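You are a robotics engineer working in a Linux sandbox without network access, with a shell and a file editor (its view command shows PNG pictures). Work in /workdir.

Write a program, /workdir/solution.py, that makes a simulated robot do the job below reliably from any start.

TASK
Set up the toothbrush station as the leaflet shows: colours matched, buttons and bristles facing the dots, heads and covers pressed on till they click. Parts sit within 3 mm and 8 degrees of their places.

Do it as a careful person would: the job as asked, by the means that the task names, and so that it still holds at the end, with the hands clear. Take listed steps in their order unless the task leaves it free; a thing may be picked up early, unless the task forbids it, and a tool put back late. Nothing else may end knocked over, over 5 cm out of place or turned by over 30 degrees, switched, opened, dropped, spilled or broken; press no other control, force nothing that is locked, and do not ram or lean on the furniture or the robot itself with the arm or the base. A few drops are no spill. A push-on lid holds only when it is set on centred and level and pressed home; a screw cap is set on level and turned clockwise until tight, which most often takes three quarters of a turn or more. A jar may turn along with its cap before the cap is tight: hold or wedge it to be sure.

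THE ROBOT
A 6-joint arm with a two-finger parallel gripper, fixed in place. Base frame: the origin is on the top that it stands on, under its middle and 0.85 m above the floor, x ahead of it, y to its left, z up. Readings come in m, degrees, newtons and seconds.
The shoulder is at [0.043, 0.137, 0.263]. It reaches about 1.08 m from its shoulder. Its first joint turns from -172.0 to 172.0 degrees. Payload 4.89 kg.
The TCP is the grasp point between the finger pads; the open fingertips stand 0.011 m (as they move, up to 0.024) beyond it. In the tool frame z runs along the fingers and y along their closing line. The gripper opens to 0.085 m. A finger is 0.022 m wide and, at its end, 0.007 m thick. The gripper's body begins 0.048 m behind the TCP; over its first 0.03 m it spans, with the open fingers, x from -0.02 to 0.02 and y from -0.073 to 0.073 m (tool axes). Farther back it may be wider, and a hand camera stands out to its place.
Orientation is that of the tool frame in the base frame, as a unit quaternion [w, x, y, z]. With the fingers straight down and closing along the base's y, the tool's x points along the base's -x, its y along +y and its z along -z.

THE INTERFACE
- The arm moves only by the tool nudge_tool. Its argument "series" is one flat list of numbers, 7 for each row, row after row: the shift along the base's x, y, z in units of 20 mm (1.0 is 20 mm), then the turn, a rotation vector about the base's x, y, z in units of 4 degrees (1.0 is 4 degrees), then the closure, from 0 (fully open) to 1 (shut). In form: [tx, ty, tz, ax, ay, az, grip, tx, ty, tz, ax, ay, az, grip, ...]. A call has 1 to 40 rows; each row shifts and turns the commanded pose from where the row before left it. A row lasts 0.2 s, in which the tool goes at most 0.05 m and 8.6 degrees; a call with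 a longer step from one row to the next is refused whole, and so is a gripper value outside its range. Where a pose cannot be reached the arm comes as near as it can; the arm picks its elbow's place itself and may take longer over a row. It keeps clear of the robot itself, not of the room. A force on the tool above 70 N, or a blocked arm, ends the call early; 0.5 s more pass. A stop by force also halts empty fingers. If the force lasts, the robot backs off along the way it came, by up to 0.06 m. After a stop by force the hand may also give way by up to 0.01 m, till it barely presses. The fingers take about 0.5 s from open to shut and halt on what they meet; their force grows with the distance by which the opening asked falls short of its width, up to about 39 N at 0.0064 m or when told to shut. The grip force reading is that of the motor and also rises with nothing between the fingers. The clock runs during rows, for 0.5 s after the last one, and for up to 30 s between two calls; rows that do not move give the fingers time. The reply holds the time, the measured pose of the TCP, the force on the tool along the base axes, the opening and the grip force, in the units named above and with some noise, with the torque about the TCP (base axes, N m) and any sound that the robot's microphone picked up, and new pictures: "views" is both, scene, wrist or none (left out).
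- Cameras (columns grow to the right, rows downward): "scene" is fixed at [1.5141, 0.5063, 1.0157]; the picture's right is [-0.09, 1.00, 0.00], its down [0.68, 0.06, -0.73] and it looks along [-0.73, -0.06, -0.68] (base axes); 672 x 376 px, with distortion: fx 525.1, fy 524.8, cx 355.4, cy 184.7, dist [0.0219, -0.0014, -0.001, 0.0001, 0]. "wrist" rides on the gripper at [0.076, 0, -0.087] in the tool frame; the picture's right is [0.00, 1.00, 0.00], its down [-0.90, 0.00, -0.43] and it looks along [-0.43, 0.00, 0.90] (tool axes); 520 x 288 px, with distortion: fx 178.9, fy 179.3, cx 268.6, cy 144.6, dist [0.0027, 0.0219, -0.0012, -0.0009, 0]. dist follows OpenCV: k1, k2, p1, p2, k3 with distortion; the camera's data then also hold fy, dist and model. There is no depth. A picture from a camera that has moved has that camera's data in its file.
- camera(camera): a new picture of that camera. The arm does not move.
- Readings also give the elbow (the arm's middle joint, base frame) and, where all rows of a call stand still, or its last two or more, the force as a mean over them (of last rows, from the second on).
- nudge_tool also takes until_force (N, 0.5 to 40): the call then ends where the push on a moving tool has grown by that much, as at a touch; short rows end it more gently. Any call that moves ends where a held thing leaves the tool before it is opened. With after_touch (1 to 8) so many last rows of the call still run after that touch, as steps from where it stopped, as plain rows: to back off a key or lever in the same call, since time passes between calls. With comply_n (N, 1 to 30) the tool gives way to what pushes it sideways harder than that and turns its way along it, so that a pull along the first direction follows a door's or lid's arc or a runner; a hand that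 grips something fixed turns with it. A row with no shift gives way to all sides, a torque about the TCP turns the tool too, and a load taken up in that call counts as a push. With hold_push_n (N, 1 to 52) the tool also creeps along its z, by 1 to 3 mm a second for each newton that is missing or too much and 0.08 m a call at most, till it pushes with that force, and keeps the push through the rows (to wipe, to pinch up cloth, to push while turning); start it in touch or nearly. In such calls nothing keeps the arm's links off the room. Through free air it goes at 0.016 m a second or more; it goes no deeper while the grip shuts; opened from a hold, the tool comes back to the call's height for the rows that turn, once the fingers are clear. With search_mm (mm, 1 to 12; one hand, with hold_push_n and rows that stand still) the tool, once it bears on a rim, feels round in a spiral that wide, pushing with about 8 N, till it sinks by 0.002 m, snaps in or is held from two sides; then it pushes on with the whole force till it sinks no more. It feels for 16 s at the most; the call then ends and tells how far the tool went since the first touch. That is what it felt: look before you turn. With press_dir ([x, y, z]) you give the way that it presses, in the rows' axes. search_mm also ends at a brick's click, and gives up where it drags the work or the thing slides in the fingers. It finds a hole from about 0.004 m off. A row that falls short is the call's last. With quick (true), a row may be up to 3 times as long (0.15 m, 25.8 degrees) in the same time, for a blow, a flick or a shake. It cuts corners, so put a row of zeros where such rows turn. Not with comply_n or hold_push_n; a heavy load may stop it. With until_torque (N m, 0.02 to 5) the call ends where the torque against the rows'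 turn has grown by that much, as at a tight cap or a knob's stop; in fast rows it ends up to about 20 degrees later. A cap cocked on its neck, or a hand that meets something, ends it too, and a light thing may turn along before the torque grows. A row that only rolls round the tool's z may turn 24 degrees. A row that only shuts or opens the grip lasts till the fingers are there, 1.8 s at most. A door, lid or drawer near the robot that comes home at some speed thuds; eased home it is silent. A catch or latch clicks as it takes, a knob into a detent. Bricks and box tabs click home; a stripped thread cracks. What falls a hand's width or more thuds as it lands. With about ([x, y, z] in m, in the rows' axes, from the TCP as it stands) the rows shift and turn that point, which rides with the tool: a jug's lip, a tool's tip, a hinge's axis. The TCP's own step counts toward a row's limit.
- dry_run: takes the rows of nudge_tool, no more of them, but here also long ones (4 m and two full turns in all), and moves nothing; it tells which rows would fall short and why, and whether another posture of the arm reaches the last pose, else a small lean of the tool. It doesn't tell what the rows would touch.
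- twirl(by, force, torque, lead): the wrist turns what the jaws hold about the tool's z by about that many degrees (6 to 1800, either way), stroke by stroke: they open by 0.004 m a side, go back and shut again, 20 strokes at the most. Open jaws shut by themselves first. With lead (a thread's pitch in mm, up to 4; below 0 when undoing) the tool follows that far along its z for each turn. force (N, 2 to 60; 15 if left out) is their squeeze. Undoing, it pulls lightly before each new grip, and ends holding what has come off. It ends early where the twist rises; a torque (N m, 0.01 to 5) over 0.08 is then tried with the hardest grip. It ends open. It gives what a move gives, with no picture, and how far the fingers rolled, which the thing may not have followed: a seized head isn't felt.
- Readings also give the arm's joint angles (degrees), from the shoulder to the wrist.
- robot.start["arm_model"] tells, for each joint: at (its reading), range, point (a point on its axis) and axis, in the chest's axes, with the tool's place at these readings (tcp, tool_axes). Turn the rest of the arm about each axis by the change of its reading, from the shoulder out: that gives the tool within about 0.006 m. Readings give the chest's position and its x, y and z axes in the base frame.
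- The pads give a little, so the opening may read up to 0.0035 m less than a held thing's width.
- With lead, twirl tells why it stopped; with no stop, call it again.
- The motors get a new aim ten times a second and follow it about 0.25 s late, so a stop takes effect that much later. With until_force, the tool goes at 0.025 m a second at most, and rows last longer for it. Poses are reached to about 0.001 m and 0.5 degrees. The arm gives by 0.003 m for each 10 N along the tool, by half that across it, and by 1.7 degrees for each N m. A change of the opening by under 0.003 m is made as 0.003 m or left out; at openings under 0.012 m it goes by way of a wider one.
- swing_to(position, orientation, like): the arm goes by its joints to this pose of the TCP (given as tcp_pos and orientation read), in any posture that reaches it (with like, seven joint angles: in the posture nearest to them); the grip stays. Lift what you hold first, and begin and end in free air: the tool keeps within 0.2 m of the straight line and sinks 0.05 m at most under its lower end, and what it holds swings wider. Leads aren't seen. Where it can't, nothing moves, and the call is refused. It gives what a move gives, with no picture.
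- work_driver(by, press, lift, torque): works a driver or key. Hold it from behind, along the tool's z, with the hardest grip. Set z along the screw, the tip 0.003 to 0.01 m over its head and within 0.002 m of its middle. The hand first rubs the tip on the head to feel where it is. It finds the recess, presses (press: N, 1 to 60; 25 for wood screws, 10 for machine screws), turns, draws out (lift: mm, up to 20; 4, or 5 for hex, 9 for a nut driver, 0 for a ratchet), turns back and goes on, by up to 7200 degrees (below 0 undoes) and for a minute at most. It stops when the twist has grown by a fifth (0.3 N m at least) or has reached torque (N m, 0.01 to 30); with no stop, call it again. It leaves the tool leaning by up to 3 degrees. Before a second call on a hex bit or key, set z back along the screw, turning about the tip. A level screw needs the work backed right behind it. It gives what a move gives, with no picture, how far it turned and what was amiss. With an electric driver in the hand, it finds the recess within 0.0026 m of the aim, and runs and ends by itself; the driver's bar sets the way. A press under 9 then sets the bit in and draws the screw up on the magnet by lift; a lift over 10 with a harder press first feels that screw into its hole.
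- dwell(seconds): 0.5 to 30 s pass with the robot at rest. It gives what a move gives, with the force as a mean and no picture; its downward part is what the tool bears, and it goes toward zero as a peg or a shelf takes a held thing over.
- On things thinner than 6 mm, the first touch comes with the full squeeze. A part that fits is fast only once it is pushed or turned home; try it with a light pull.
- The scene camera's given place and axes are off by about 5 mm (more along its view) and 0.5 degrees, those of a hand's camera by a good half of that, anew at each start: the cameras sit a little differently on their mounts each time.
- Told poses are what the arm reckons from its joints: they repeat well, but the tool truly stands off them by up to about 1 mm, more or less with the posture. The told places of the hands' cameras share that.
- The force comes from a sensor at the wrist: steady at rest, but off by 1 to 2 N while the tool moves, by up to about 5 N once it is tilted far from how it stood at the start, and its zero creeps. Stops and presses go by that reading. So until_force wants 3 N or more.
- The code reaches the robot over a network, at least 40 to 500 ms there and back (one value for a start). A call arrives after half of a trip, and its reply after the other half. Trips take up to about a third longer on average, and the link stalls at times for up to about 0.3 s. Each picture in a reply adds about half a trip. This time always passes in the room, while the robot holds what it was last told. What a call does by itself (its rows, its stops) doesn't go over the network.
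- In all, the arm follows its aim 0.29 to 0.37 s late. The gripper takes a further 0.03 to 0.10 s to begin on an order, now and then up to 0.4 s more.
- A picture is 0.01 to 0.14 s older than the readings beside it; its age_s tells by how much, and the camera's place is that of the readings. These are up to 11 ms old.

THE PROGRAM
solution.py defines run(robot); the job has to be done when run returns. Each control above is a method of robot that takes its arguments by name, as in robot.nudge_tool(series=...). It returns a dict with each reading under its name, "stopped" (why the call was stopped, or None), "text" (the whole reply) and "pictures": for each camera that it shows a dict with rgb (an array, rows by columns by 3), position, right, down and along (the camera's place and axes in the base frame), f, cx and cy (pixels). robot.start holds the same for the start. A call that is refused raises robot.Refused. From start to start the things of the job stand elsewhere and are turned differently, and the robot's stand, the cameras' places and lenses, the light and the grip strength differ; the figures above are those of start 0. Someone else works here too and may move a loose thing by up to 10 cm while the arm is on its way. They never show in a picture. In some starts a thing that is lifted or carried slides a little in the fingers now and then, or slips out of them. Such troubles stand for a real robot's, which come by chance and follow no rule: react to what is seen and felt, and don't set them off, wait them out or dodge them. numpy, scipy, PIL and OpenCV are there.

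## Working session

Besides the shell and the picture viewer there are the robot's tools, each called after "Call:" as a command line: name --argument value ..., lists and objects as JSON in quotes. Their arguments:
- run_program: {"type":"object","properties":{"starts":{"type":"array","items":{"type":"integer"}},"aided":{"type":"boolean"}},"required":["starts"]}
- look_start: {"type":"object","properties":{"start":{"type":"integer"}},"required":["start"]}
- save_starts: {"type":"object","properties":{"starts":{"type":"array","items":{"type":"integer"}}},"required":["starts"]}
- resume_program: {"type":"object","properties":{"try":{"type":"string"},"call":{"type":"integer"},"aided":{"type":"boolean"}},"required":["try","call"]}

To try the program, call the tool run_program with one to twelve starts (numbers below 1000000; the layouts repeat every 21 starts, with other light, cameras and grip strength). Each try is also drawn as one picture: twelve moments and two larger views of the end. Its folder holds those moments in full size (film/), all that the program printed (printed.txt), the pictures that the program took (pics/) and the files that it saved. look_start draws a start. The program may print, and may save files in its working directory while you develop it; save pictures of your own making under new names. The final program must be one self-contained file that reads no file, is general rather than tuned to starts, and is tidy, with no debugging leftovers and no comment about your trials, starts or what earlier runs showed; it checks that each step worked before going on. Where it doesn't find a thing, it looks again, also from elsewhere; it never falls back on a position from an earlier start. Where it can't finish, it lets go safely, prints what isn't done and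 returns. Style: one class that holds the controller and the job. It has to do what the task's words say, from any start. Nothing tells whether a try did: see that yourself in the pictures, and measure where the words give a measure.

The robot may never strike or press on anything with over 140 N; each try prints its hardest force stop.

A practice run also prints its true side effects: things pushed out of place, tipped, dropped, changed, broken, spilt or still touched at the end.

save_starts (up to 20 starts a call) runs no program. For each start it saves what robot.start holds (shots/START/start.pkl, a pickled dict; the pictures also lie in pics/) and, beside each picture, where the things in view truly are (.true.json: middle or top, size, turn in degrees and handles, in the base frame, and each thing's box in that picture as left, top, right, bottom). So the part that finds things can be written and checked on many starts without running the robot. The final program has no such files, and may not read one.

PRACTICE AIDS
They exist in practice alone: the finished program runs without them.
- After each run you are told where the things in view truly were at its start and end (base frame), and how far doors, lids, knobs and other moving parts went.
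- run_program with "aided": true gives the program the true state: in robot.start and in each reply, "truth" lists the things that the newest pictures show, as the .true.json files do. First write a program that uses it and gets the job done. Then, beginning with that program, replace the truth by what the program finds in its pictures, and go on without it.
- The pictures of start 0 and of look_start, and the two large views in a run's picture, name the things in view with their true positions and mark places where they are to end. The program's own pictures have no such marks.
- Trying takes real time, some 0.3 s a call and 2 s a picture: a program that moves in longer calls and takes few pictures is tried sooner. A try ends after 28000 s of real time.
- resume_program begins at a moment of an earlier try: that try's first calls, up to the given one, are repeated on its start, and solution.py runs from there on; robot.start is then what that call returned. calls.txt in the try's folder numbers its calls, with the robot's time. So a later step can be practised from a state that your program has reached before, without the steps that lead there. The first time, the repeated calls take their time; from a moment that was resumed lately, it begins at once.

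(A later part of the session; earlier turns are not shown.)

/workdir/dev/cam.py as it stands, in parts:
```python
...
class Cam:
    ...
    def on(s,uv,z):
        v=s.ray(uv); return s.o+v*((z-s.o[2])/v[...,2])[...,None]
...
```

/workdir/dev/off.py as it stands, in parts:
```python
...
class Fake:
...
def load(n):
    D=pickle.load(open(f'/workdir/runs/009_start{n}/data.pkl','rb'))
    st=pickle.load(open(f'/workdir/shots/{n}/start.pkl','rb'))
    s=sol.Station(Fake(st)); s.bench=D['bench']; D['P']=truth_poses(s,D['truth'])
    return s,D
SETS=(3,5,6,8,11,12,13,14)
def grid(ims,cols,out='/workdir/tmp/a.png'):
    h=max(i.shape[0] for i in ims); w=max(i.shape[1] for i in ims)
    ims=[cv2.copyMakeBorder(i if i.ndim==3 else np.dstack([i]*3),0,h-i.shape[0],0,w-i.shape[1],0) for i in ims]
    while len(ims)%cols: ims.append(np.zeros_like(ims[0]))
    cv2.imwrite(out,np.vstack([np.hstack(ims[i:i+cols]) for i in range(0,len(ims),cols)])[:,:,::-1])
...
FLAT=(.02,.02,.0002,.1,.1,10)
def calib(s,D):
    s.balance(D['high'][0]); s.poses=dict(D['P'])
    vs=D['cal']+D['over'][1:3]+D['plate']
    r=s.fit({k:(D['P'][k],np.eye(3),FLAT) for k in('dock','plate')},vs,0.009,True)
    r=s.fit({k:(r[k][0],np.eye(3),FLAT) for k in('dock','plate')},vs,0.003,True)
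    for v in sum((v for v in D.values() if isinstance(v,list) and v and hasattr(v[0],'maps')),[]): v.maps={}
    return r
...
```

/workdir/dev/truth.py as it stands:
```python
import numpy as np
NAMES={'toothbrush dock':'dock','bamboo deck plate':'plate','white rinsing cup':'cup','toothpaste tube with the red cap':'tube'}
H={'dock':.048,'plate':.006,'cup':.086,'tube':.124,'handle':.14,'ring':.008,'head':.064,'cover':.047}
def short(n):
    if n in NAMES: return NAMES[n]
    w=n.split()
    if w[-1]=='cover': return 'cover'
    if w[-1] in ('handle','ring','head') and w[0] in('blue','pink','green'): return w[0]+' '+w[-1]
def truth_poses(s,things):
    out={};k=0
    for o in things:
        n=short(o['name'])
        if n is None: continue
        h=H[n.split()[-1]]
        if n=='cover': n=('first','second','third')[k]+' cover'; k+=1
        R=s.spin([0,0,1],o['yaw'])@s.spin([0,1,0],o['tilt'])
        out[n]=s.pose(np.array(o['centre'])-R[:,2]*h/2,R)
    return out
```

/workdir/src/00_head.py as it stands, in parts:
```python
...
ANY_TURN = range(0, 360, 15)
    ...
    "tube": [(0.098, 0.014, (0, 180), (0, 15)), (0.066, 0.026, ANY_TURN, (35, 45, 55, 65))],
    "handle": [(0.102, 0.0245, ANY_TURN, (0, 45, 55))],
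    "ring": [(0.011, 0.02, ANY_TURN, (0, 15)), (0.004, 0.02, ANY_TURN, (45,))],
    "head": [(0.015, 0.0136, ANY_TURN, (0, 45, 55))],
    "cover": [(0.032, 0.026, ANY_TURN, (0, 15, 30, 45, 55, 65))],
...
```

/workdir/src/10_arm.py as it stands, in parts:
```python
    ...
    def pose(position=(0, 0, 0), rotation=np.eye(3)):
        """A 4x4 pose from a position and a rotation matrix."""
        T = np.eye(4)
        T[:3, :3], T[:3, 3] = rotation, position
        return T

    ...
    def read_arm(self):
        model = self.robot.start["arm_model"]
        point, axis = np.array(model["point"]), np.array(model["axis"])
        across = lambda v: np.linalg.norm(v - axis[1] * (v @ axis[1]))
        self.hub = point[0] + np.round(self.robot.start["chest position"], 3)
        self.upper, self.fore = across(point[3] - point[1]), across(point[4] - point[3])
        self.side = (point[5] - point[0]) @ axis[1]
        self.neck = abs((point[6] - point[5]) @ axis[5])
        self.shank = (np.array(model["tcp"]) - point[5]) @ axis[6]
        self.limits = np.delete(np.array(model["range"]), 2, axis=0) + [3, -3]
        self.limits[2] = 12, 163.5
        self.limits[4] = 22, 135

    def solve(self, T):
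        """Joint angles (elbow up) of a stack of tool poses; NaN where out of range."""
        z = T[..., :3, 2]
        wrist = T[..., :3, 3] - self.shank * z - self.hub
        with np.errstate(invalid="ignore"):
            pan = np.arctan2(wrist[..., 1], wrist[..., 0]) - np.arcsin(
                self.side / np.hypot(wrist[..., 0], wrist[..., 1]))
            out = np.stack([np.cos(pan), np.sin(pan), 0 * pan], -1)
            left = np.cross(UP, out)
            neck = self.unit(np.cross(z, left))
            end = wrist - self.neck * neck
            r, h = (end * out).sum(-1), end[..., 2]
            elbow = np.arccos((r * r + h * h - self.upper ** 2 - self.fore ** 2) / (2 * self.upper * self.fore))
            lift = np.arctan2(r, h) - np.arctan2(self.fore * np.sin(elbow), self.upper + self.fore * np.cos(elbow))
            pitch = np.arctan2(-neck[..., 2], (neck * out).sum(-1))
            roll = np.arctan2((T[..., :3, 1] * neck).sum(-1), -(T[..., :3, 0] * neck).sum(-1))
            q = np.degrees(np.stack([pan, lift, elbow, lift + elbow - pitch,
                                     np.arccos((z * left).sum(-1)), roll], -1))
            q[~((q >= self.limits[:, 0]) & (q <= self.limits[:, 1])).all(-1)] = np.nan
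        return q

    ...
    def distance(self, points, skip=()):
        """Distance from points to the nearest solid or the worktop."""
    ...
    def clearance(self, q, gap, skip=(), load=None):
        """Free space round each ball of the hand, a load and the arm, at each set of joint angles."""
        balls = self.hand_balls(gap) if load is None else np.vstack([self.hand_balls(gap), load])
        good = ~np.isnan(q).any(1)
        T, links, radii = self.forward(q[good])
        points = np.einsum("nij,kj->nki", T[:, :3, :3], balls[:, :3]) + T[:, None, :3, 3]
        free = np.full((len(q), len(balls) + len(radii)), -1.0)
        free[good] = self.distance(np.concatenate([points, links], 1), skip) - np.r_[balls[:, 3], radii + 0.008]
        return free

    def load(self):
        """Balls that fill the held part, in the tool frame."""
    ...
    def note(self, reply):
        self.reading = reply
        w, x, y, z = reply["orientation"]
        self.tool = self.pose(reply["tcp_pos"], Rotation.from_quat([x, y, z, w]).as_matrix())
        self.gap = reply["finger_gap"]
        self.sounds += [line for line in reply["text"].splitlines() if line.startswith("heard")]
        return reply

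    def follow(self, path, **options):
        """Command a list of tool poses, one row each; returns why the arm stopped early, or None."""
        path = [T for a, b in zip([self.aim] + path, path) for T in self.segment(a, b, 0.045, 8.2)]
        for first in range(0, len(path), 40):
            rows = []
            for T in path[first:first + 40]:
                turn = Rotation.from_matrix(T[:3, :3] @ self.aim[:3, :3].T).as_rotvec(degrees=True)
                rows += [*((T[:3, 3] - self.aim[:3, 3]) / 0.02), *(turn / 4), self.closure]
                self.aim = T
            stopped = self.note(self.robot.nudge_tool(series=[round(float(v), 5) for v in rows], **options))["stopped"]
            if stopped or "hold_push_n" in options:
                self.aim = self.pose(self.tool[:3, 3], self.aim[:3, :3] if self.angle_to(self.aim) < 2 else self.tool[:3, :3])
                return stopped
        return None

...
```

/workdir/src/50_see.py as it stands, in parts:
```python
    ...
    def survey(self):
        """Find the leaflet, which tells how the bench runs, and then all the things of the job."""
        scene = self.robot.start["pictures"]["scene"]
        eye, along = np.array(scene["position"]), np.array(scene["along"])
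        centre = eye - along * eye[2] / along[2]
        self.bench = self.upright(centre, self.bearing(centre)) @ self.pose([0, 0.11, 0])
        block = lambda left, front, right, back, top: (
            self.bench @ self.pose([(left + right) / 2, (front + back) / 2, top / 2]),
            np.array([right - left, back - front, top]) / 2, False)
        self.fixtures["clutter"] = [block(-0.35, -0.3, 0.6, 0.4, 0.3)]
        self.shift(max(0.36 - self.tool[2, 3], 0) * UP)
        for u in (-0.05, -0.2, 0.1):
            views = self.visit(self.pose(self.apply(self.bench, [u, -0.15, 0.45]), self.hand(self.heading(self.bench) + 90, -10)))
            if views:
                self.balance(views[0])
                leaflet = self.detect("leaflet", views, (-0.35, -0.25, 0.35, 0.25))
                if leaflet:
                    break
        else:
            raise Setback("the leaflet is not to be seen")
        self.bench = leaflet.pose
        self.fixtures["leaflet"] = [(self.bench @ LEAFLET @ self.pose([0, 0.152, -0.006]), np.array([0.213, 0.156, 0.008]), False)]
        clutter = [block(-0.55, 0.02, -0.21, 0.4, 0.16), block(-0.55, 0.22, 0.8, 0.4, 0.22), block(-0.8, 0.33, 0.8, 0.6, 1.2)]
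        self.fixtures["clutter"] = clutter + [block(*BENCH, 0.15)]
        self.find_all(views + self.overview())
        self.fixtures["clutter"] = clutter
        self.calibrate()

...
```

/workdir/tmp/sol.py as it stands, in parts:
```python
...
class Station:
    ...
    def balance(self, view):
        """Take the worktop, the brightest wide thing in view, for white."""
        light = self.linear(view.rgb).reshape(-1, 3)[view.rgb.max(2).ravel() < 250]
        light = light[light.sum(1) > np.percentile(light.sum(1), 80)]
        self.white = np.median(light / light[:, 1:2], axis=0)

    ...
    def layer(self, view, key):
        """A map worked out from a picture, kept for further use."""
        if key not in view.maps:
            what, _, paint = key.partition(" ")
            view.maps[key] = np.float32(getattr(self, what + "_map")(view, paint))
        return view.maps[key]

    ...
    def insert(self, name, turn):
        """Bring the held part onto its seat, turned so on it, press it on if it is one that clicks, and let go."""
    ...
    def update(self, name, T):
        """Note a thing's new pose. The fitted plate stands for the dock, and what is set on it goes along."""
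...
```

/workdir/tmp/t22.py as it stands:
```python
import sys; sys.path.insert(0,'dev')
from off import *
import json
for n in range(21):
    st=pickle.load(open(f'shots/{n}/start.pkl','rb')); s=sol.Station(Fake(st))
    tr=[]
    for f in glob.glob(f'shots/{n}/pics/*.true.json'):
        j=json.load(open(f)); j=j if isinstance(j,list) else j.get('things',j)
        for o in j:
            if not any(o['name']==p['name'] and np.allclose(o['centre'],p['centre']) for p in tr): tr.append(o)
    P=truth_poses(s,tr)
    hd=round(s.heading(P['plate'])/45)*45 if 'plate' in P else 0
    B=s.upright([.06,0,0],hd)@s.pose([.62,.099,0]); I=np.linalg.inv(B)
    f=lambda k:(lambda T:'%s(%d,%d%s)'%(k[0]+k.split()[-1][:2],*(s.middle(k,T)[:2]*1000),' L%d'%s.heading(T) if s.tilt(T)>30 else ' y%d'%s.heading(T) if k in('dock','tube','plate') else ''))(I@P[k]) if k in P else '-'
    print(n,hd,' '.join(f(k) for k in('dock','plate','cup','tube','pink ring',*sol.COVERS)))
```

View /workdir/tmp/a.png

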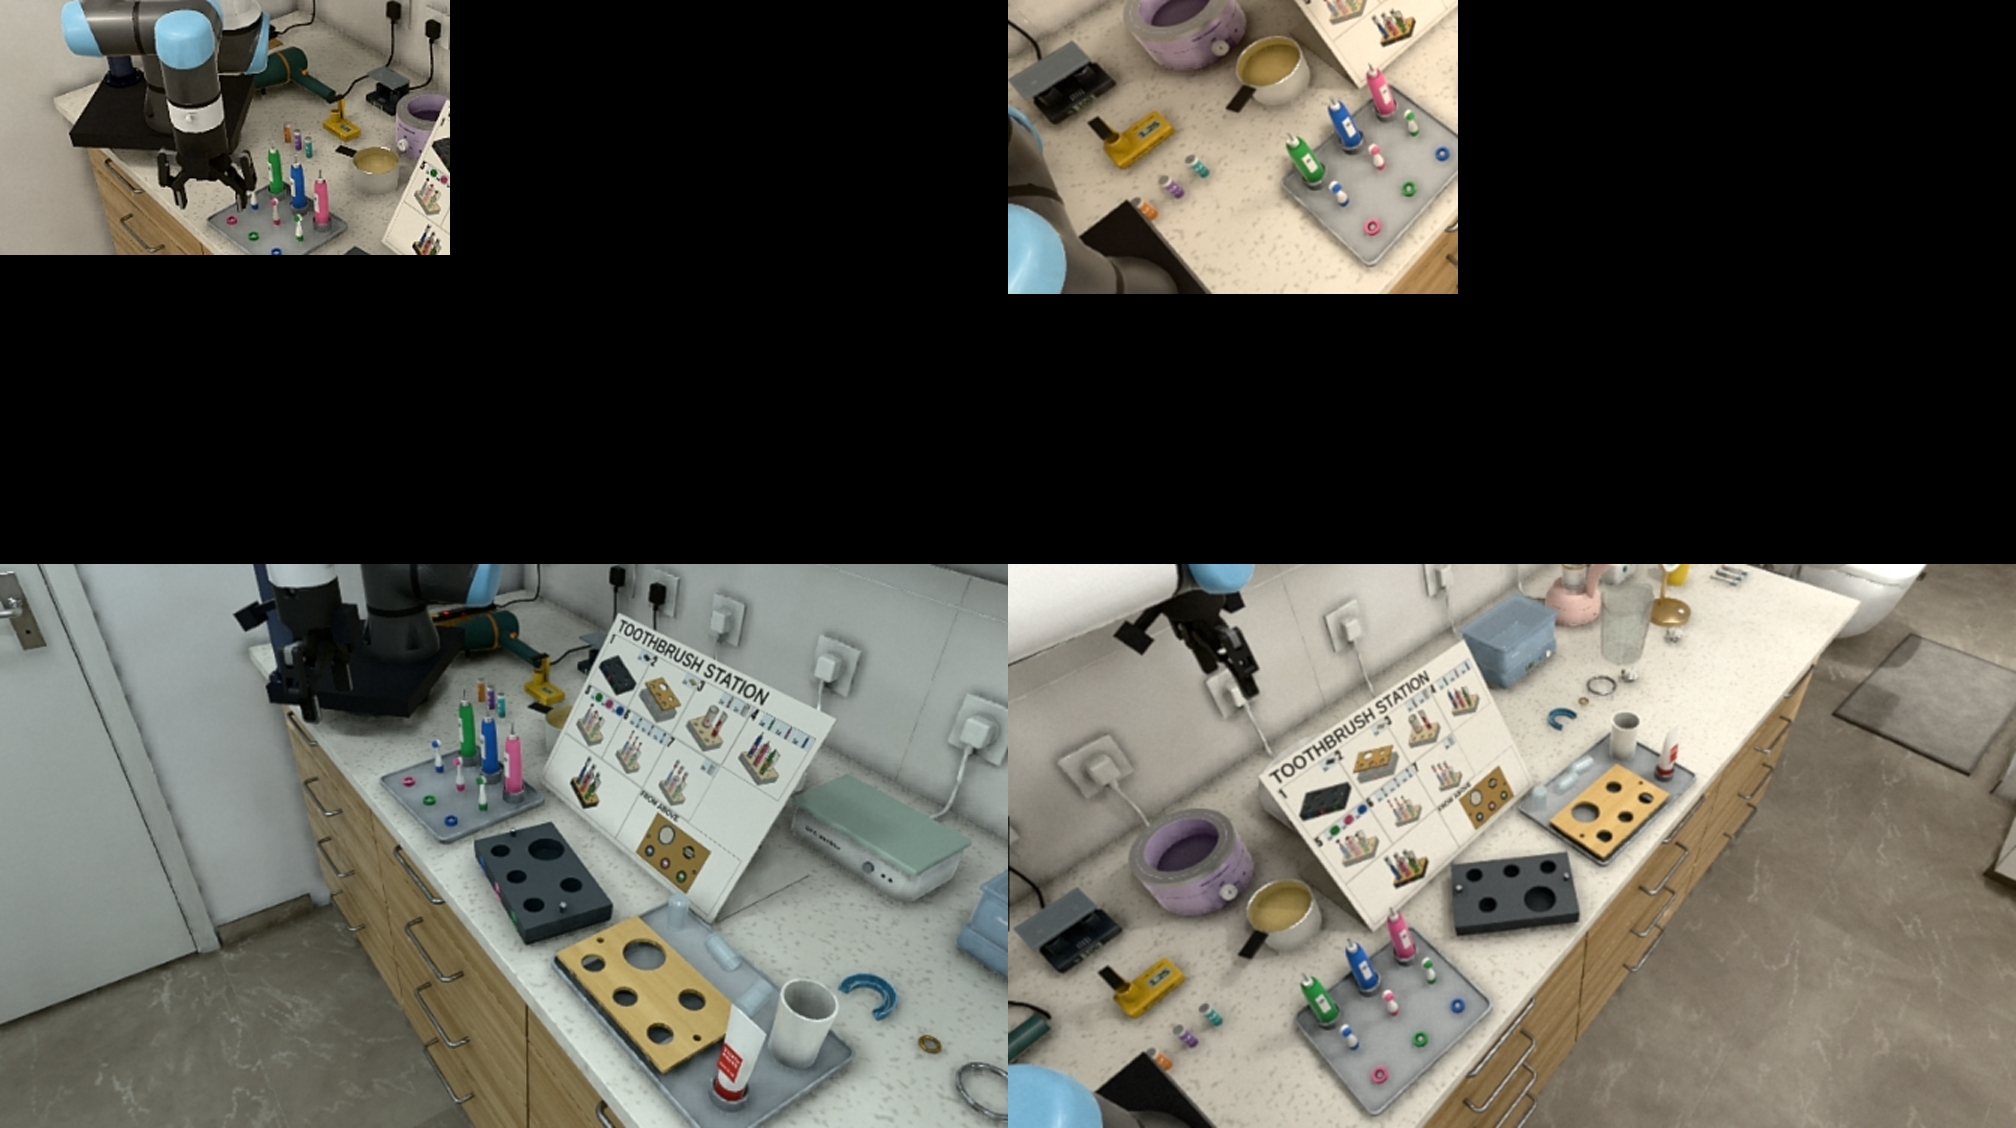

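```bash
cd /workdir; cat tmp/t7.py tmp/t10.py tmp/t14.py; cat dev/cam.py; python3 - <<'E'
import sys; sys.path.insert(0,'dev')
from cam import *
c=Cam('shots/2/pics/000_scene.png')
for z in (.03,.04,.05): print(c.on([80,315],z), c.on([134,376],z))
c=Cam('shots/0/pics/000_scene.png')
for z in (.03,.04,.05): print(c.on([167,82],z), c.on([172,100],0))
c=Cam('shots/5/pics/000_scene.png')
for z in (.03,.04,.05): print(c.on([275,90],z), c.on([275,101],0),c.on([180,80],z),c.on([180,93],0))
E
```

```text
import sys; sys.path.insert(0,'/workdir/dev')
from off import *
def world(n):
    st=pickle.load(open(f'/workdir/shots/{n}/start.pkl','rb')); s=sol.Station(Fake(st))
    import json
    tr=json.load(open(glob.glob(f'/workdir/shots/{n}/pics/*scene*.true.json')[0])); tr=tr['things'] if isinstance(tr,dict) else tr
    P=truth_poses(s,tr); setup(s,P); return s,P
def setup(s,P):
    s.poses=P; hd=round(s.heading(P['plate'])/45)*45; c=sum(P[k+' ring'][:3,3] for k in sol.COLOURS)/3; B=s.upright([0,0,0],hd)
    v=(c@B[:3,1]+P['plate'][:3,3]@B[:3,1])/2+0.085; u=(P['plate'][:3,3]@B[:3,0]+c@B[:3,0])/2-0.675
    s.bench=s.upright(s.apply(B,[u,v,0]),hd)
    s.fixtures['leaflet']=[(s.bench@s.pose([.68,.165,.135],s.spin([1,0,0],-26)),np.array([.225,.015,.16]),False)]
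    P['tray']=P['plate']@s.pose([.042,.035,0]); P['tray'][2,3]=0
    P['rack']=s.upright(c*[1,1,0],s.heading(P['blue ring']))@s.pose([0,.06,0]); P['dock'][2,3]=0
if __name__=='__main__':
  for n in range(21):
    s,P=world(n); out=[]; t=time.time()
    if len(P)<18: print(n,'missing',len(P)); continue
    for name in ['plate','cup','tube']+[c+' '+k for k in('handle','ring','head') for c in sol.COLOURS]+list(sol.COVERS):
        k=s.kind(name); goal=s.seat(name); o=s.plan(name,goal,k in('cup','ring','cover'),sol.SEATS[k][3])
        if o:
            g,e=o[0]; tool=np.linalg.inv(s.bench)@e@g.pose; out.append(f"{name[0]+k[:2]}:{g.pitch}{'f'*g.style[2]}/{round(np.degrees(np.arctan2(-tool[0,1],tool[1,1])))}")
        else:
            o=s.plan(name,goal if k=='tube' else s.upright(s.apply(P['tray'],[-.042,-.035,.006])),True)
            out.append(f"{name[0]+k[:2]}:"+(f"S{o[0][0].pitch}{'f'*o[0][0].style[2]}" if o else "NONE"))
        s.poses[name]=goal
    print(n,*out,round(time.time()-t))
import sys; sys.path.insert(0,'/workdir/dev')
from tune import *
np.set_printoptions(precision=1)
CP=pickle.load(open('/workdir/tmp/cp.pkl','rb'))
for n in SETS[int(sys.argv[1])::2]:
    s,D=load(n); s.mount=M[n]; s.balance(D['high'][0]); s.poses={}; s.bench=s.bench@s.pose([.68,.099,0]); t=time.time(); out=[]
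    vs=D['over']+D['high']; area=(-.45,-.28,.52,.17)
    for name in ['leaflet','plate','dock','rack','tray']+[c+' '+k for k in('handle','head','ring') for c in sol.COLOURS]+['tube','cup']+list(sol.COVERS):
        c=s.scan(name,vs,area,(.004,),5); f=s.detect(name,vs,area)
        sc='/'.join(f'{x[0]:.2f}' for x in c[:2])
        if f is None: out.append(f'{name}: NONE {sc}'); continue
        s.poses[name]=f.pose
        if name in D['P']:
            G=D['P'][name] if 'cover' not in name else min((CP[n,k] for k in sol.COVERS),key=lambda T:np.linalg.norm(s.middle(name,T)-s.middle(name,f.pose)))
            e=np.linalg.norm(s.middle(name,f.pose)-s.middle(name,G))*1000; a=np.degrees(np.arccos(np.clip(f.pose[:3,2]@G[:3,2],-1,1))); y=0 if s.kind(name) in sol.ROUND else s.wrap(s.heading(f.pose)-s.heading(G))
            out.append(f"{name[0]+s.kind(name)[:3]} {sc} s{f.share:.2f}"+(f' ERR {e:.0f}mm a{a:.0f} y{y:.0f}' if e>3 or a>8 or abs(y)>8 else ''))
        else:
            L=np.linalg.inv(D['P']['plate'] if name=='tray' else D['P']['blue handle'] if name=='rack' else s.bench)@f.pose; out.append(f"{name} {sc} s{f.share:.2f} {L[:2,3]*1000} {s.heading(L):.1f}")
    print(n,' | '.join(out),round(time.time()-t),flush=True)
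import sys; sys.path.insert(0,'/workdir/dev')
from tune import *
CP=pickle.load(open('/workdir/tmp/cp3.pkl','rb'))
S=sets()
def misfit(s,T,views,al=.5,zt=.042,zd=.040,blur=.8,grow=.003,show=None):
    a=np.linspace(0,2*np.pi,24,endpoint=False); tot=0
    for v in views:
        def hull(*rings):
            pts=np.vstack([np.c_[r*np.cos(a),r*np.sin(a),z+0*a] for r,z in rings]); px=s.project(v,s.apply(T,pts))
            im=np.zeros(v.rgb.shape[:2],np.uint8)
            c=px.mean(0).astype(int)-50
            big=np.zeros((400,400),np.uint8); cv2.fillConvexPoly(big,cv2.convexHull(np.int32(((px-c+.5)*4-.5)*16)),1,8,4)
            big=cv2.resize(np.float32(big),(100,100),interpolation=cv2.INTER_AREA)
            return cv2.warpAffine(big,np.float32([[1,0,c[0]],[0,1,c[1]]]),v.rgb.shape[1::-1])
        n=2*hull((.0126,0),(.0126,zt))-hull((.0126,0))-hull((.0126,zt))+hull((.013,zd),(.013,.043),(.009,.047))
        f=cv2.GaussianBlur(1-al**n,(0,0),blur)
        for z0,z1 in((-grow,.009),(.038,.047+grow)):
            m=hull((.013+grow,z0),(.013+grow,z1))*s.layer(v,'free hand')>.5
            if m.sum()<50: continue
            A=np.c_[np.ones(m.sum()),f[m]]; y=np.float32(v.rgb[m]); r=y-A@np.linalg.lstsq(A,y,rcond=None)[0]
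            tot+=np.log(np.abs(r).mean())
        if show is not None: show+= [crop(np.uint8(f*255),s.project(v,s.middle('first cover',T)),32,3),crop(v.rgb,s.project(v,s.middle('first cover',T)),32,3)]
    return tot
def shapes(s,name):
    return [s.lathe([(0,0,'clear'),(0,.0124,'clear'),(.0415,.0129,'clear'),(.045,.0117,'clear'),(.0472,.0089,'clear'),(.0472,0,'')])]
C=[]
for n,s,D in S:
    s.poses={}; over=s.pose([0,0,.047],s.spin([1,0,0],180))
    for k in sol.COVERS:
        e,b=zip(*shapes(s,k)); s.models[k]=[np.concatenate(x) for x in zip(*e)],b
        C.append((n,k,s,s.settle_on(k,CP[n,k],D[k]).pose,s.settle_on(k,CP[n,k]@over,D[k]).pose,D[k]))
print([f'{n}{k[0]}{"L" if s.tilt(a)>30 else "S"}' for n,k,s,a,b,v in C])
np.set_printoptions(precision=2,linewidth=250)
for kw in ({},{'al':.7},{'al':.35},{'zt':.040},{'zt':.044},{'grow':.0015},{'grow':0},{'blur':1.3}):
    d=np.array([misfit(s,b,v,**kw)-misfit(s,a,v,**kw) for n,k,s,a,b,v in C]); print(kw,d,(d<0).sum())
ims=[]
for i in (0,3,8,12): n,k,s,a,b,v=C[i]; misfit(s,a,v,show=ims)
grid(ims,6)
import numpy as np, pickle, cv2, json
class Cam:
    def __init__(s,p):
        if isinstance(p,str):
            if p.endswith('.pkl'): p=list(pickle.load(open(p,'rb'))['pictures'].values())[0]
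            else:
                d=json.load(open(p.replace('.png','.json'))); d['rgb']=cv2.imread(p)[:,:,::-1].copy(); p=d
        s.rgb=p['rgb']; s.o=np.array(p['position'],float)
        s.R=np.array([p['right'],p['down'],p['along']],float).T
        s.K=np.array([[p['f'],0,p['cx']],[0,p.get('fy',p['f']),p['cy']],[0,0,1.]]); s.d=np.array(p.get('dist',[0]*5),float)
    def proj(s,P):
        P=np.array(P,float); c=(P-s.o)@s.R; x=c[...,0]/c[...,2]; y=c[...,1]/c[...,2]
        k1,k2,p1,p2,k3=s.d; r=x*x+y*y; g=1+k1*r+k2*r*r+k3*r**3
        return np.stack([s.K[0,0]*(x*g+2*p1*x*y+p2*(r+2*x*x))+s.K[0,2], s.K[1,1]*(y*g+p1*(r+2*y*y)+2*p2*x*y)+s.K[1,2]],-1)
    def ray(s,uv):
        uv=np.array(uv,float); n=cv2.undistortPointsIter(uv.reshape(-1,1,2),s.K,s.d,None,None,(3,30,1e-9)).reshape(-1,2)
        v=np.c_[n,np.ones(len(n))]@s.R.T
        return (v/np.linalg.norm(v,axis=1)[:,None]).reshape(uv.shape[:-1]+(3,))
    def on(s,uv,z):
        v=s.ray(uv); return s.o+v*((z-s.o[2])/v[...,2])[...,None]
    def plane(s,o,ex,ey,xr,yr,res):
        X,Y=np.meshgrid(np.arange(xr[0],xr[1],res),np.arange(yr[1],yr[0],-res))
        uv=s.proj(np.array(o)+X[...,None]*ex+Y[...,None]*ey).astype(np.float32)
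        return cv2.remap(s.rgb,uv[...,0],uv[...,1],cv2.INTER_CUBIC)
def tri(obs):
    A=np.zeros((3,3));b=np.zeros(3)
    for c,uv in obs:
        v=c.ray(uv);M=np.eye(3)-np.outer(v,v);A+=M;b+=M@c.o
    return np.linalg.solve(A,b)
[0.14661448 0.17933913 0.03      ] [ 0.14856657 -0.0150465   0.03      ]
[0.14776059 0.17132325 0.04      ] [ 0.14968881 -0.02068689  0.04      ]
[0.14890669 0.16330738 0.05      ] [ 0.15081106 -0.02632729  0.05      ]
[-0.01348371 -0.28308979  0.03      ] [ 0.05029815 -0.25057927  0.        ]
[ 0.00201374 -0.27508137  0.04      ] [ 0.05029815 -0.25057927  0.        ]
[ 0.01751119 -0.26707295  0.05      ] [ 0.05029815 -0.25057927  0.        ]
[ 0.090683   -0.05535504  0.03      ] [ 0.09214466 -0.06823242  0.        ] [-0.2210424  -0.05547049  0.03      ] [-0.2132181  -0.08326392  0.        ]
[ 0.09876653 -0.07449683  0.04      ] [ 0.09214466 -0.06823242  0.        ] [-0.20815201 -0.07461049  0.04      ] [-0.2132181  -0.08326392  0.        ]
[ 0.10685006 -0.09363862  0.05      ] [ 0.09214466 -0.06823242  0.        ] [-0.19526161 -0.0937505   0.05      ] [-0.2132181  -0.08326392  0.        ]
```

```bash
cd /workdir; python3 - <<'E'
import re
def sub(f,a,b,n=1):
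    t=open(f).read(); assert t.count(a)>=1,(f,a); open(f,'w').write(t.replace(a,b) if n==0 else t.replace(a,b,n))
f='src/10_arm.py'
sub(f,"""        self.limits[2] = 12, 163.5
        self.limits[4] = 22, 135
""","""        self.limits[[1, 2, 4]] = (-26, 120), (12, 158.3), (22, 135)
        self.fixtures["stand"] = [(self.pose(self.hub * [1, 1, 0]), np.array([0.19, 0.19, 0.06]), True)]
""")
sub(f,'''"""Joint angles (elbow up) of a stack of tool poses; NaN where out of range."""''','''"""Joint angles (elbow up) of a stack of tool poses; NaN where out of range or folded up too far."""''')
sub(f,"q[~((q >= self.limits[:, 0]) & (q <= self.limits[:, 1])).all(-1)] = np.nan","q[~((q >= self.limits[:, 0]) & (q <= self.limits[:, 1])).all(-1) | (q[..., 1] + q[..., 2] > 203)] = np.nan")
sub(f,"""        free[good] = self.distance(np.concatenate([points, links], 1), skip) - np.r_[balls[:, 3], radii + 0.008]
""","""        free[good] = self.distance(np.concatenate([points, links], 1), skip) - np.r_[balls[:, 3], radii + 0.008]
        shoulder = np.linalg.norm(points - links[:, :1], axis=2) - balls[:, 3] - 0.08
        free[good, :len(balls)] = np.minimum(free[good, :len(balls)], shoulder)
""")
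sub(f,"""            stopped = self.note(self.robot.nudge_tool(series=[round(float(v), 5) for v in rows], **options))["stopped"]
""","""            reply = self.note(self.robot.nudge_tool(series=[round(float(v), 5) for v in rows], **options))
            stopped = reply["stopped"] or ("out of reach" if "out of reach" in reply["text"] else None)
""")
sub('src/00_head.py','''ANY_TURN, (0, 45, 55))],
    "ring"''','''ANY_TURN, (0, 15, 45, 55))],
    "ring"''')
sub('src/00_head.py','''"head": [(0.015, 0.0136, ANY_TURN, (0, 45, 55))]''','''"head": [(0.015, 0.0136, ANY_TURN, (0, 15, 45, 55))]''')
sub('src/50_see.py',"block(-0.8, 0.33, 0.8, 0.6, 1.2)","block(-0.8, 0.28, 0.8, 0.6, 1.2)")
sub('dev/off.py',"(r[k][0],np.eye(3),FLAT)","(r[k].pose,np.eye(3),FLAT)")
E
cat dev/tune.py; grep -n "found\|detect" runs/014_start2/dev.log | head -30
```

```text
from off import *
M=pickle.load(open('/workdir/tmp/mounts.pkl','rb'))
def sets():
    out=[]
    for n in SETS:
        s,D=load(n); s.mount=M[n]; s.balance(D['high'][0]); s.poses=dict(D['P']); out.append((n,s,D))
    return out
def tune(cases,shapes,p0,leeway,iters=5,prior=None,reach=0.003):
    """cases: [(s,name,T,views)], shapes(s,name,p)"""
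    p=np.array(p0,float); cases=[list(c) for c in cases]
    def setm(s,name,p):
        e,b=zip(*shapes(s,name,p)); s.models[name]=[np.concatenate(x) for x in zip(*e)],b
    for it in range(iters):
        A=[];b=[];w=[];sh=[];RES=[]
        for c in cases:
            s,name,T,views=c; setm(s,name,p); f=s.refine(name,T,views,leeway,reach=reach); T,share=f.pose,f.share; T[2,3]=c[2][2,3] if leeway[2]<1e-4 else T[2,3]; c[2]=T; sh.append(share)
            base=s.models[name][0][0].copy(); d=[]
            for k in range(len(p)):
                q=p.copy(); q[k]+=1e-6; setm(s,name,q); x=s.models[name][0][0]
                if x.shape!=base.shape:
                    q[k]-=2e-6; setm(s,name,q); d.append((base-s.models[name][0][0])/1e-6)
                else: d.append((x-base)/1e-6)
            setm(s,name,p); d=np.array(d); W=s.apply(T,base); rows=[];off=[];ww=[]
            from scipy.spatial import cKDTree
            tree=cKDTree(W)
            for v in views:
                P,px,n,pt=s.outline(name,T,v)
                if len(P)<4: continue
                idx=tree.query(P)[1]
                pull=np.stack([((s.project(v,P+e)-px)*n).sum(1) for e in 1e-5*np.eye(3)],1)/1e-5
                o,t=s.find_edges(v,px,n,pt,2.5)
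                J=np.einsum('knj,nj->nk',d[:,idx]@T[:3,:3].T,pull)
                Jp=np.hstack([pull,np.cross(P-s.middle(name,T),pull)])*np.array(leeway)*np.repeat([1,np.pi/180],3)
                rows.append(np.hstack([J,Jp])); off.append(o); RES.append((np.median(np.linalg.norm(pull,axis=1)),np.median(o),np.median(abs(o)),len(o))); ww.append(t/(1+(o/0.9)**2))
            if not rows: continue
            R=np.vstack(rows);o=np.concatenate(off);ww=np.concatenate(ww)
            Hh=R.T@(R*ww[:,None]); g=R.T@(o*ww); k=len(p); Hh[k:,k:]+=np.eye(6)
            S=Hh[:k,k:]@np.linalg.inv(Hh[k:,k:]); A.append(Hh[:k,:k]-S@Hh[k:,:k]); b.append(g[:k]-S@g[k:])
        pr=np.diag(1/np.broadcast_to(prior if prior is not None else 0.0004,len(p))**2)
        p=p+np.linalg.solve(sum(A)+pr,sum(b))
        RES=np.array(RES); RES=RES[RES[:,3]>25]; h=RES[:,0]>np.median(RES[:,0])
        if it in (0,iters-1): print(it,np.round(p*1000,2),round(np.mean(sh),3),"near",RES[h,:3].mean(0),"far",RES[~h,:3].mean(0))
    return p,cases
4:[23 76s]   found dock err[ 0.8  0.9 -0.1] y-1 t0/0
5:[23 76s]   found plate err[0.9 1.2 0.2] y0 t0/0
6:[23 76s]   found blue handle err[0.7 1.  0.1] y4 t0/0
7:[23 76s]   found pink handle err[1.2 1.3 0.8] y-0 t0/0
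8:[23 76s]   found green handle err[0.7 0.5 0.4] y6 t0/0
9:[23 76s]   found rack 
10:[23 76s]   found tray 
11:[23 76s]   found cup err[ 0.8  2.2 -1.5] t0/0
12:[23 76s]   found tube err[0.7 1.6 0.1] y-1 t0/0
13:[23 76s]   found blue ring err[0.6 1.2 0.4] t0/0
14:[23 76s]   found pink ring err[1.5 0.8 1.1] t0/0
15:[23 76s]   found green ring err[0.7 1.2 0.5] t0/0
16:[23 76s]   found blue head err[1.7 0.3 2.7] y-3 t1/0
17:[23 76s]   found pink head err[0.2 0.8 0.5] y-1 t1/0
18:[23 76s]   found green head err[0.8 0.7 1.2] y-2 t1/0
19:[23 76s]   found first cover err[-0.6  6.2 -1.1] t88/90
20:[23 76s]   found second cover err[  18.2 -200.3   -2.2] t93/90
21:[23 76s]   found third cover err[-613.3  124.9   -0.9] t90/90
97:[264 615s] detect second cover (np.float64(0.54), 148, 'err[  18.5 -203.4   -5.5] t93/90')
109:[306 711s] detect second cover (np.float64(0.56), 144, 'err[  29.1 -207.2   -3. ] t94/90')
112:[322 746s] detect second cover (np.float64(0.48), 322, 'err[  49.1 -198.9  -19.1] t86/0')
114:[334 784s] detect second cover None
115:[334 784s] detect second cover (np.float64(0.74), 597, 'err[ 0.1  1.8 -3.8] t180/0')
120:[357 842s] detect third cover (np.float64(0.64), 104, 'err[-501.6   28.2   -8.5] t89/0')
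124:[377 888s] detect third cover (np.float64(0.68), 145, 'err[-568.6  132.6   -7.9] t90/0')
126:[390 904s] detect third cover (np.float64(0.63), 108, 'err[-607.5  145.     5. ] t180/0')
129:[416 950s] detect third cover (np.float64(0.73), 125, 'err[-485.4   21.3   -7. ] t90/0')
132:[434 997s] detect third cover (np.float64(0.65), 71, 'err[-570.4   79.9   -7.4] t92/0')
136:[456 1050s] detect third cover (np.float64(0.79), 70, 'err[-592.8  115.7   -6.7] t90/0')
```

```bash
cd /workdir; cat >> dev/off.py <<'E'
def run_state(d,ck=None):
    """Station as it was at a checkpoint of a dev run, and all views of the run"""
    n=int(d.split('start')[-1].strip('/'))%21
    st=pickle.load(open(f'/workdir/shots/{n}/start.pkl','rb')); s=sol.Station(Fake(st))
    num=lambda f:int(f.split('_')[-1][:-4])
    cks=sorted(glob.glob(d+'/ck_*.pkl'),key=num); k=cks[0] if ck is None else f'{d}/ck_{ck}.pkl'
    stand=s.fixtures['stand']; lim=s.limits; s.__dict__.update(pickle.load(open(k,'rb'))); s.fixtures['stand']=stand; s.limits=lim
    V=sum((pickle.load(open(f,'rb')) for f in sorted(glob.glob(d+'/views_*.pkl'),key=num)),[])
    return s,V
E
cat > tmp/t23.py <<'E'
import sys; sys.path.insert(0,'dev')
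from off import *
s,V=run_state('runs/014_start2'); V=[v for v in V if v.n<=23]
print([(v.n,v.told[:3,3].round(2)) for v in V])
ims=[]
for v in V[3:6]:
    ims+=[v.rgb,np.uint8(255*s.layer(v,'match clear'))]
grid([cv2.resize(i,None,fx=1.6,fy=1.6,interpolation=cv2.INTER_CUBIC) for i in ims],2)
E
python3 tmp/t23.py
```

```text
[(3, array([ 0.75, -0.13,  0.55])), (5, array([ 0.68, -0.12,  0.34])), (7, array([ 0.84, -0.12,  0.34])), (9, array([ 0.91, -0.14,  0.29])), (11, array([ 0.41, -0.13,  0.34])), (13, array([ 0.87, -0.06,  0.21])), (15, array([ 0.69, -0.15,  0.31])), (17, array([ 0.69, -0.15,  0.2 ])), (19, array([ 0.62, -0.07,  0.2 ])), (21, array([0.69, 0.  , 0.2 ])), (23, array([ 0.77, -0.07,  0.2 ]))]
```

View /workdir/tmp/a.png

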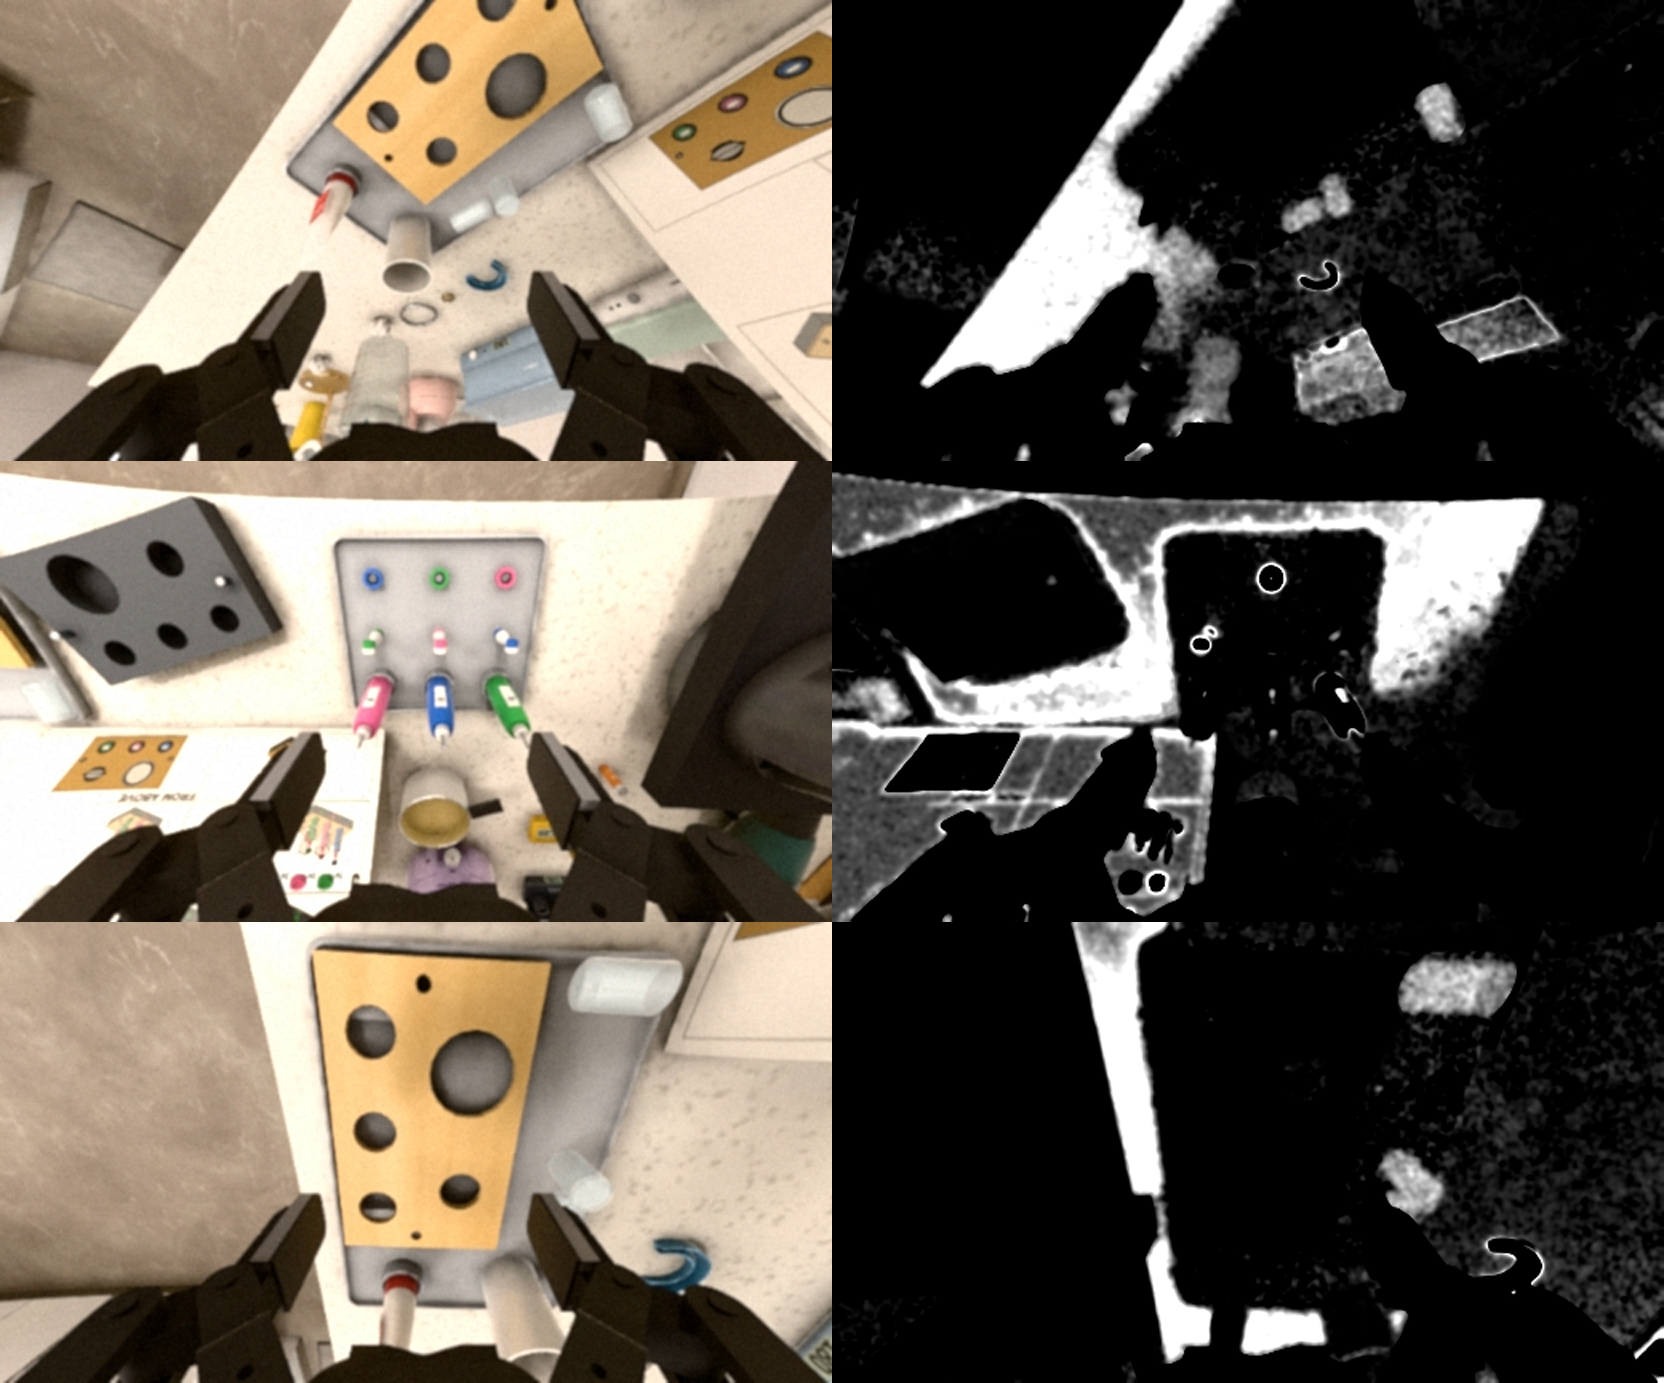

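```bash
cd /workdir; cat > tmp/t24.py <<'E'
import sys; sys.path.insert(0,'dev')
from off import *
np.set_printoptions(precision=2)
def show(s,V,tag):
    R=[];A=[];B=[]
    for v in V:
        l=s.layer(v,'light 1.3')+.012; a,b=np.log(l[...,0]/l[...,1]),np.log(l[...,2]/l[...,1])
        m=(np.hypot(a,b)<.35); R.append(cv2.GaussianBlur(np.float32(v.rgb),(0,0),1.3).max(2)[m]);A.append(a[m]);B.append(b[m])
    R,A,B=map(np.concatenate,(R,A,B)); out=[]
    for lo,hi in ((170,200),(200,220),(220,235),(235,242),(242,246),(246,249),(249,252),(252,256)):
        m=(R>=lo)&(R<hi); out.append('%d:%.2f,%.2f'%(lo,np.median(A[m]),np.median(B[m])) if m.sum()>200 else '%d:-'%lo)
    print(tag,s.white,' '.join(out))
for n in (0,1,2,10):
    s,V=run_state(f'runs/014_start{n}'); show(s,[v for v in V if v.n<=23],n)
for n in SETS:
    s,D=load(n); s.balance(D['high'][0]); show(s,D['over']+D['cal'],n)
E
python3 tmp/t24.py
```

```text
0 [1.15 1.   0.78] 170:0.00,-0.01 200:0.00,-0.01 220:0.00,0.00 235:0.00,0.01 242:-0.00,0.01 246:-0.01,0.01 249:-0.01,0.02 252:-0.02,0.02
1 [0.94 1.   0.93] 170:-0.00,0.01 200:-0.00,0.01 220:-0.00,-0.00 235:-0.02,0.03 242:-0.02,0.04 246:- 249:- 252:-
2 [1.21 1.   0.79] 170:0.03,-0.05 200:0.00,-0.01 220:0.00,-0.01 235:0.00,-0.00 242:-0.00,-0.00 246:-0.00,0.00 249:-0.01,0.01 252:-0.14,0.02
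10 [1.08 1.   0.84] 170:0.00,-0.00 200:0.00,0.00 220:-0.00,0.01 235:-0.00,0.01 242:-0.00,0.01 246:-0.00,0.01 249:-0.00,0.01 252:-0.07,0.08
3 [1.19 1.   0.78] 170:0.00,-0.01 200:-0.00,-0.00 220:-0.00,0.01 235:-0.00,0.01 242:- 246:- 249:- 252:-
5 [1.03 1.   0.86] 170:-0.00,-0.00 200:-0.00,-0.00 220:-0.01,0.03 235:- 242:- 246:- 249:- 252:-
6 [1.13 1.   0.78] 170:0.01,-0.02 200:0.01,-0.02 220:0.00,-0.00 235:0.00,-0.00 242:-0.00,0.00 246:-0.00,0.00 249:0.00,0.00 252:-0.07,0.00
8 [1.21 1.   0.71] 170:0.00,-0.01 200:0.00,-0.00 220:0.00,0.00 235:-0.00,0.01 242:-0.01,0.01 246:-0.01,0.01 249:-0.02,0.01 252:-0.05,0.02
11 [0.99 1.   0.89] 170:-0.00,-0.00 200:-0.01,0.01 220:-0.01,0.02 235:- 242:- 246:- 249:- 252:-
12 [0.96 1.   0.91] 170:-0.01,0.01 200:-0.00,0.00 220:-0.00,0.00 235:-0.00,0.01 242:-0.00,0.01 246:-0.00,0.01 249:0.00,0.01 252:0.04,0.09
13 [1.01 1.   0.84] 170:-0.00,-0.00 200:-0.01,0.00 220:-0.01,0.01 235:-0.00,0.01 242:-0.01,0.00 246:-0.00,-0.00 249:-0.01,0.00 252:-
14 [1.09 1.   0.82] 170:0.01,-0.02 200:0.00,-0.01 220:0.00,-0.00 235:-0.00,0.00 242:-0.00,0.01 246:-0.00,0.01 249:-0.01,0.01 252:-0.02,0.01
```

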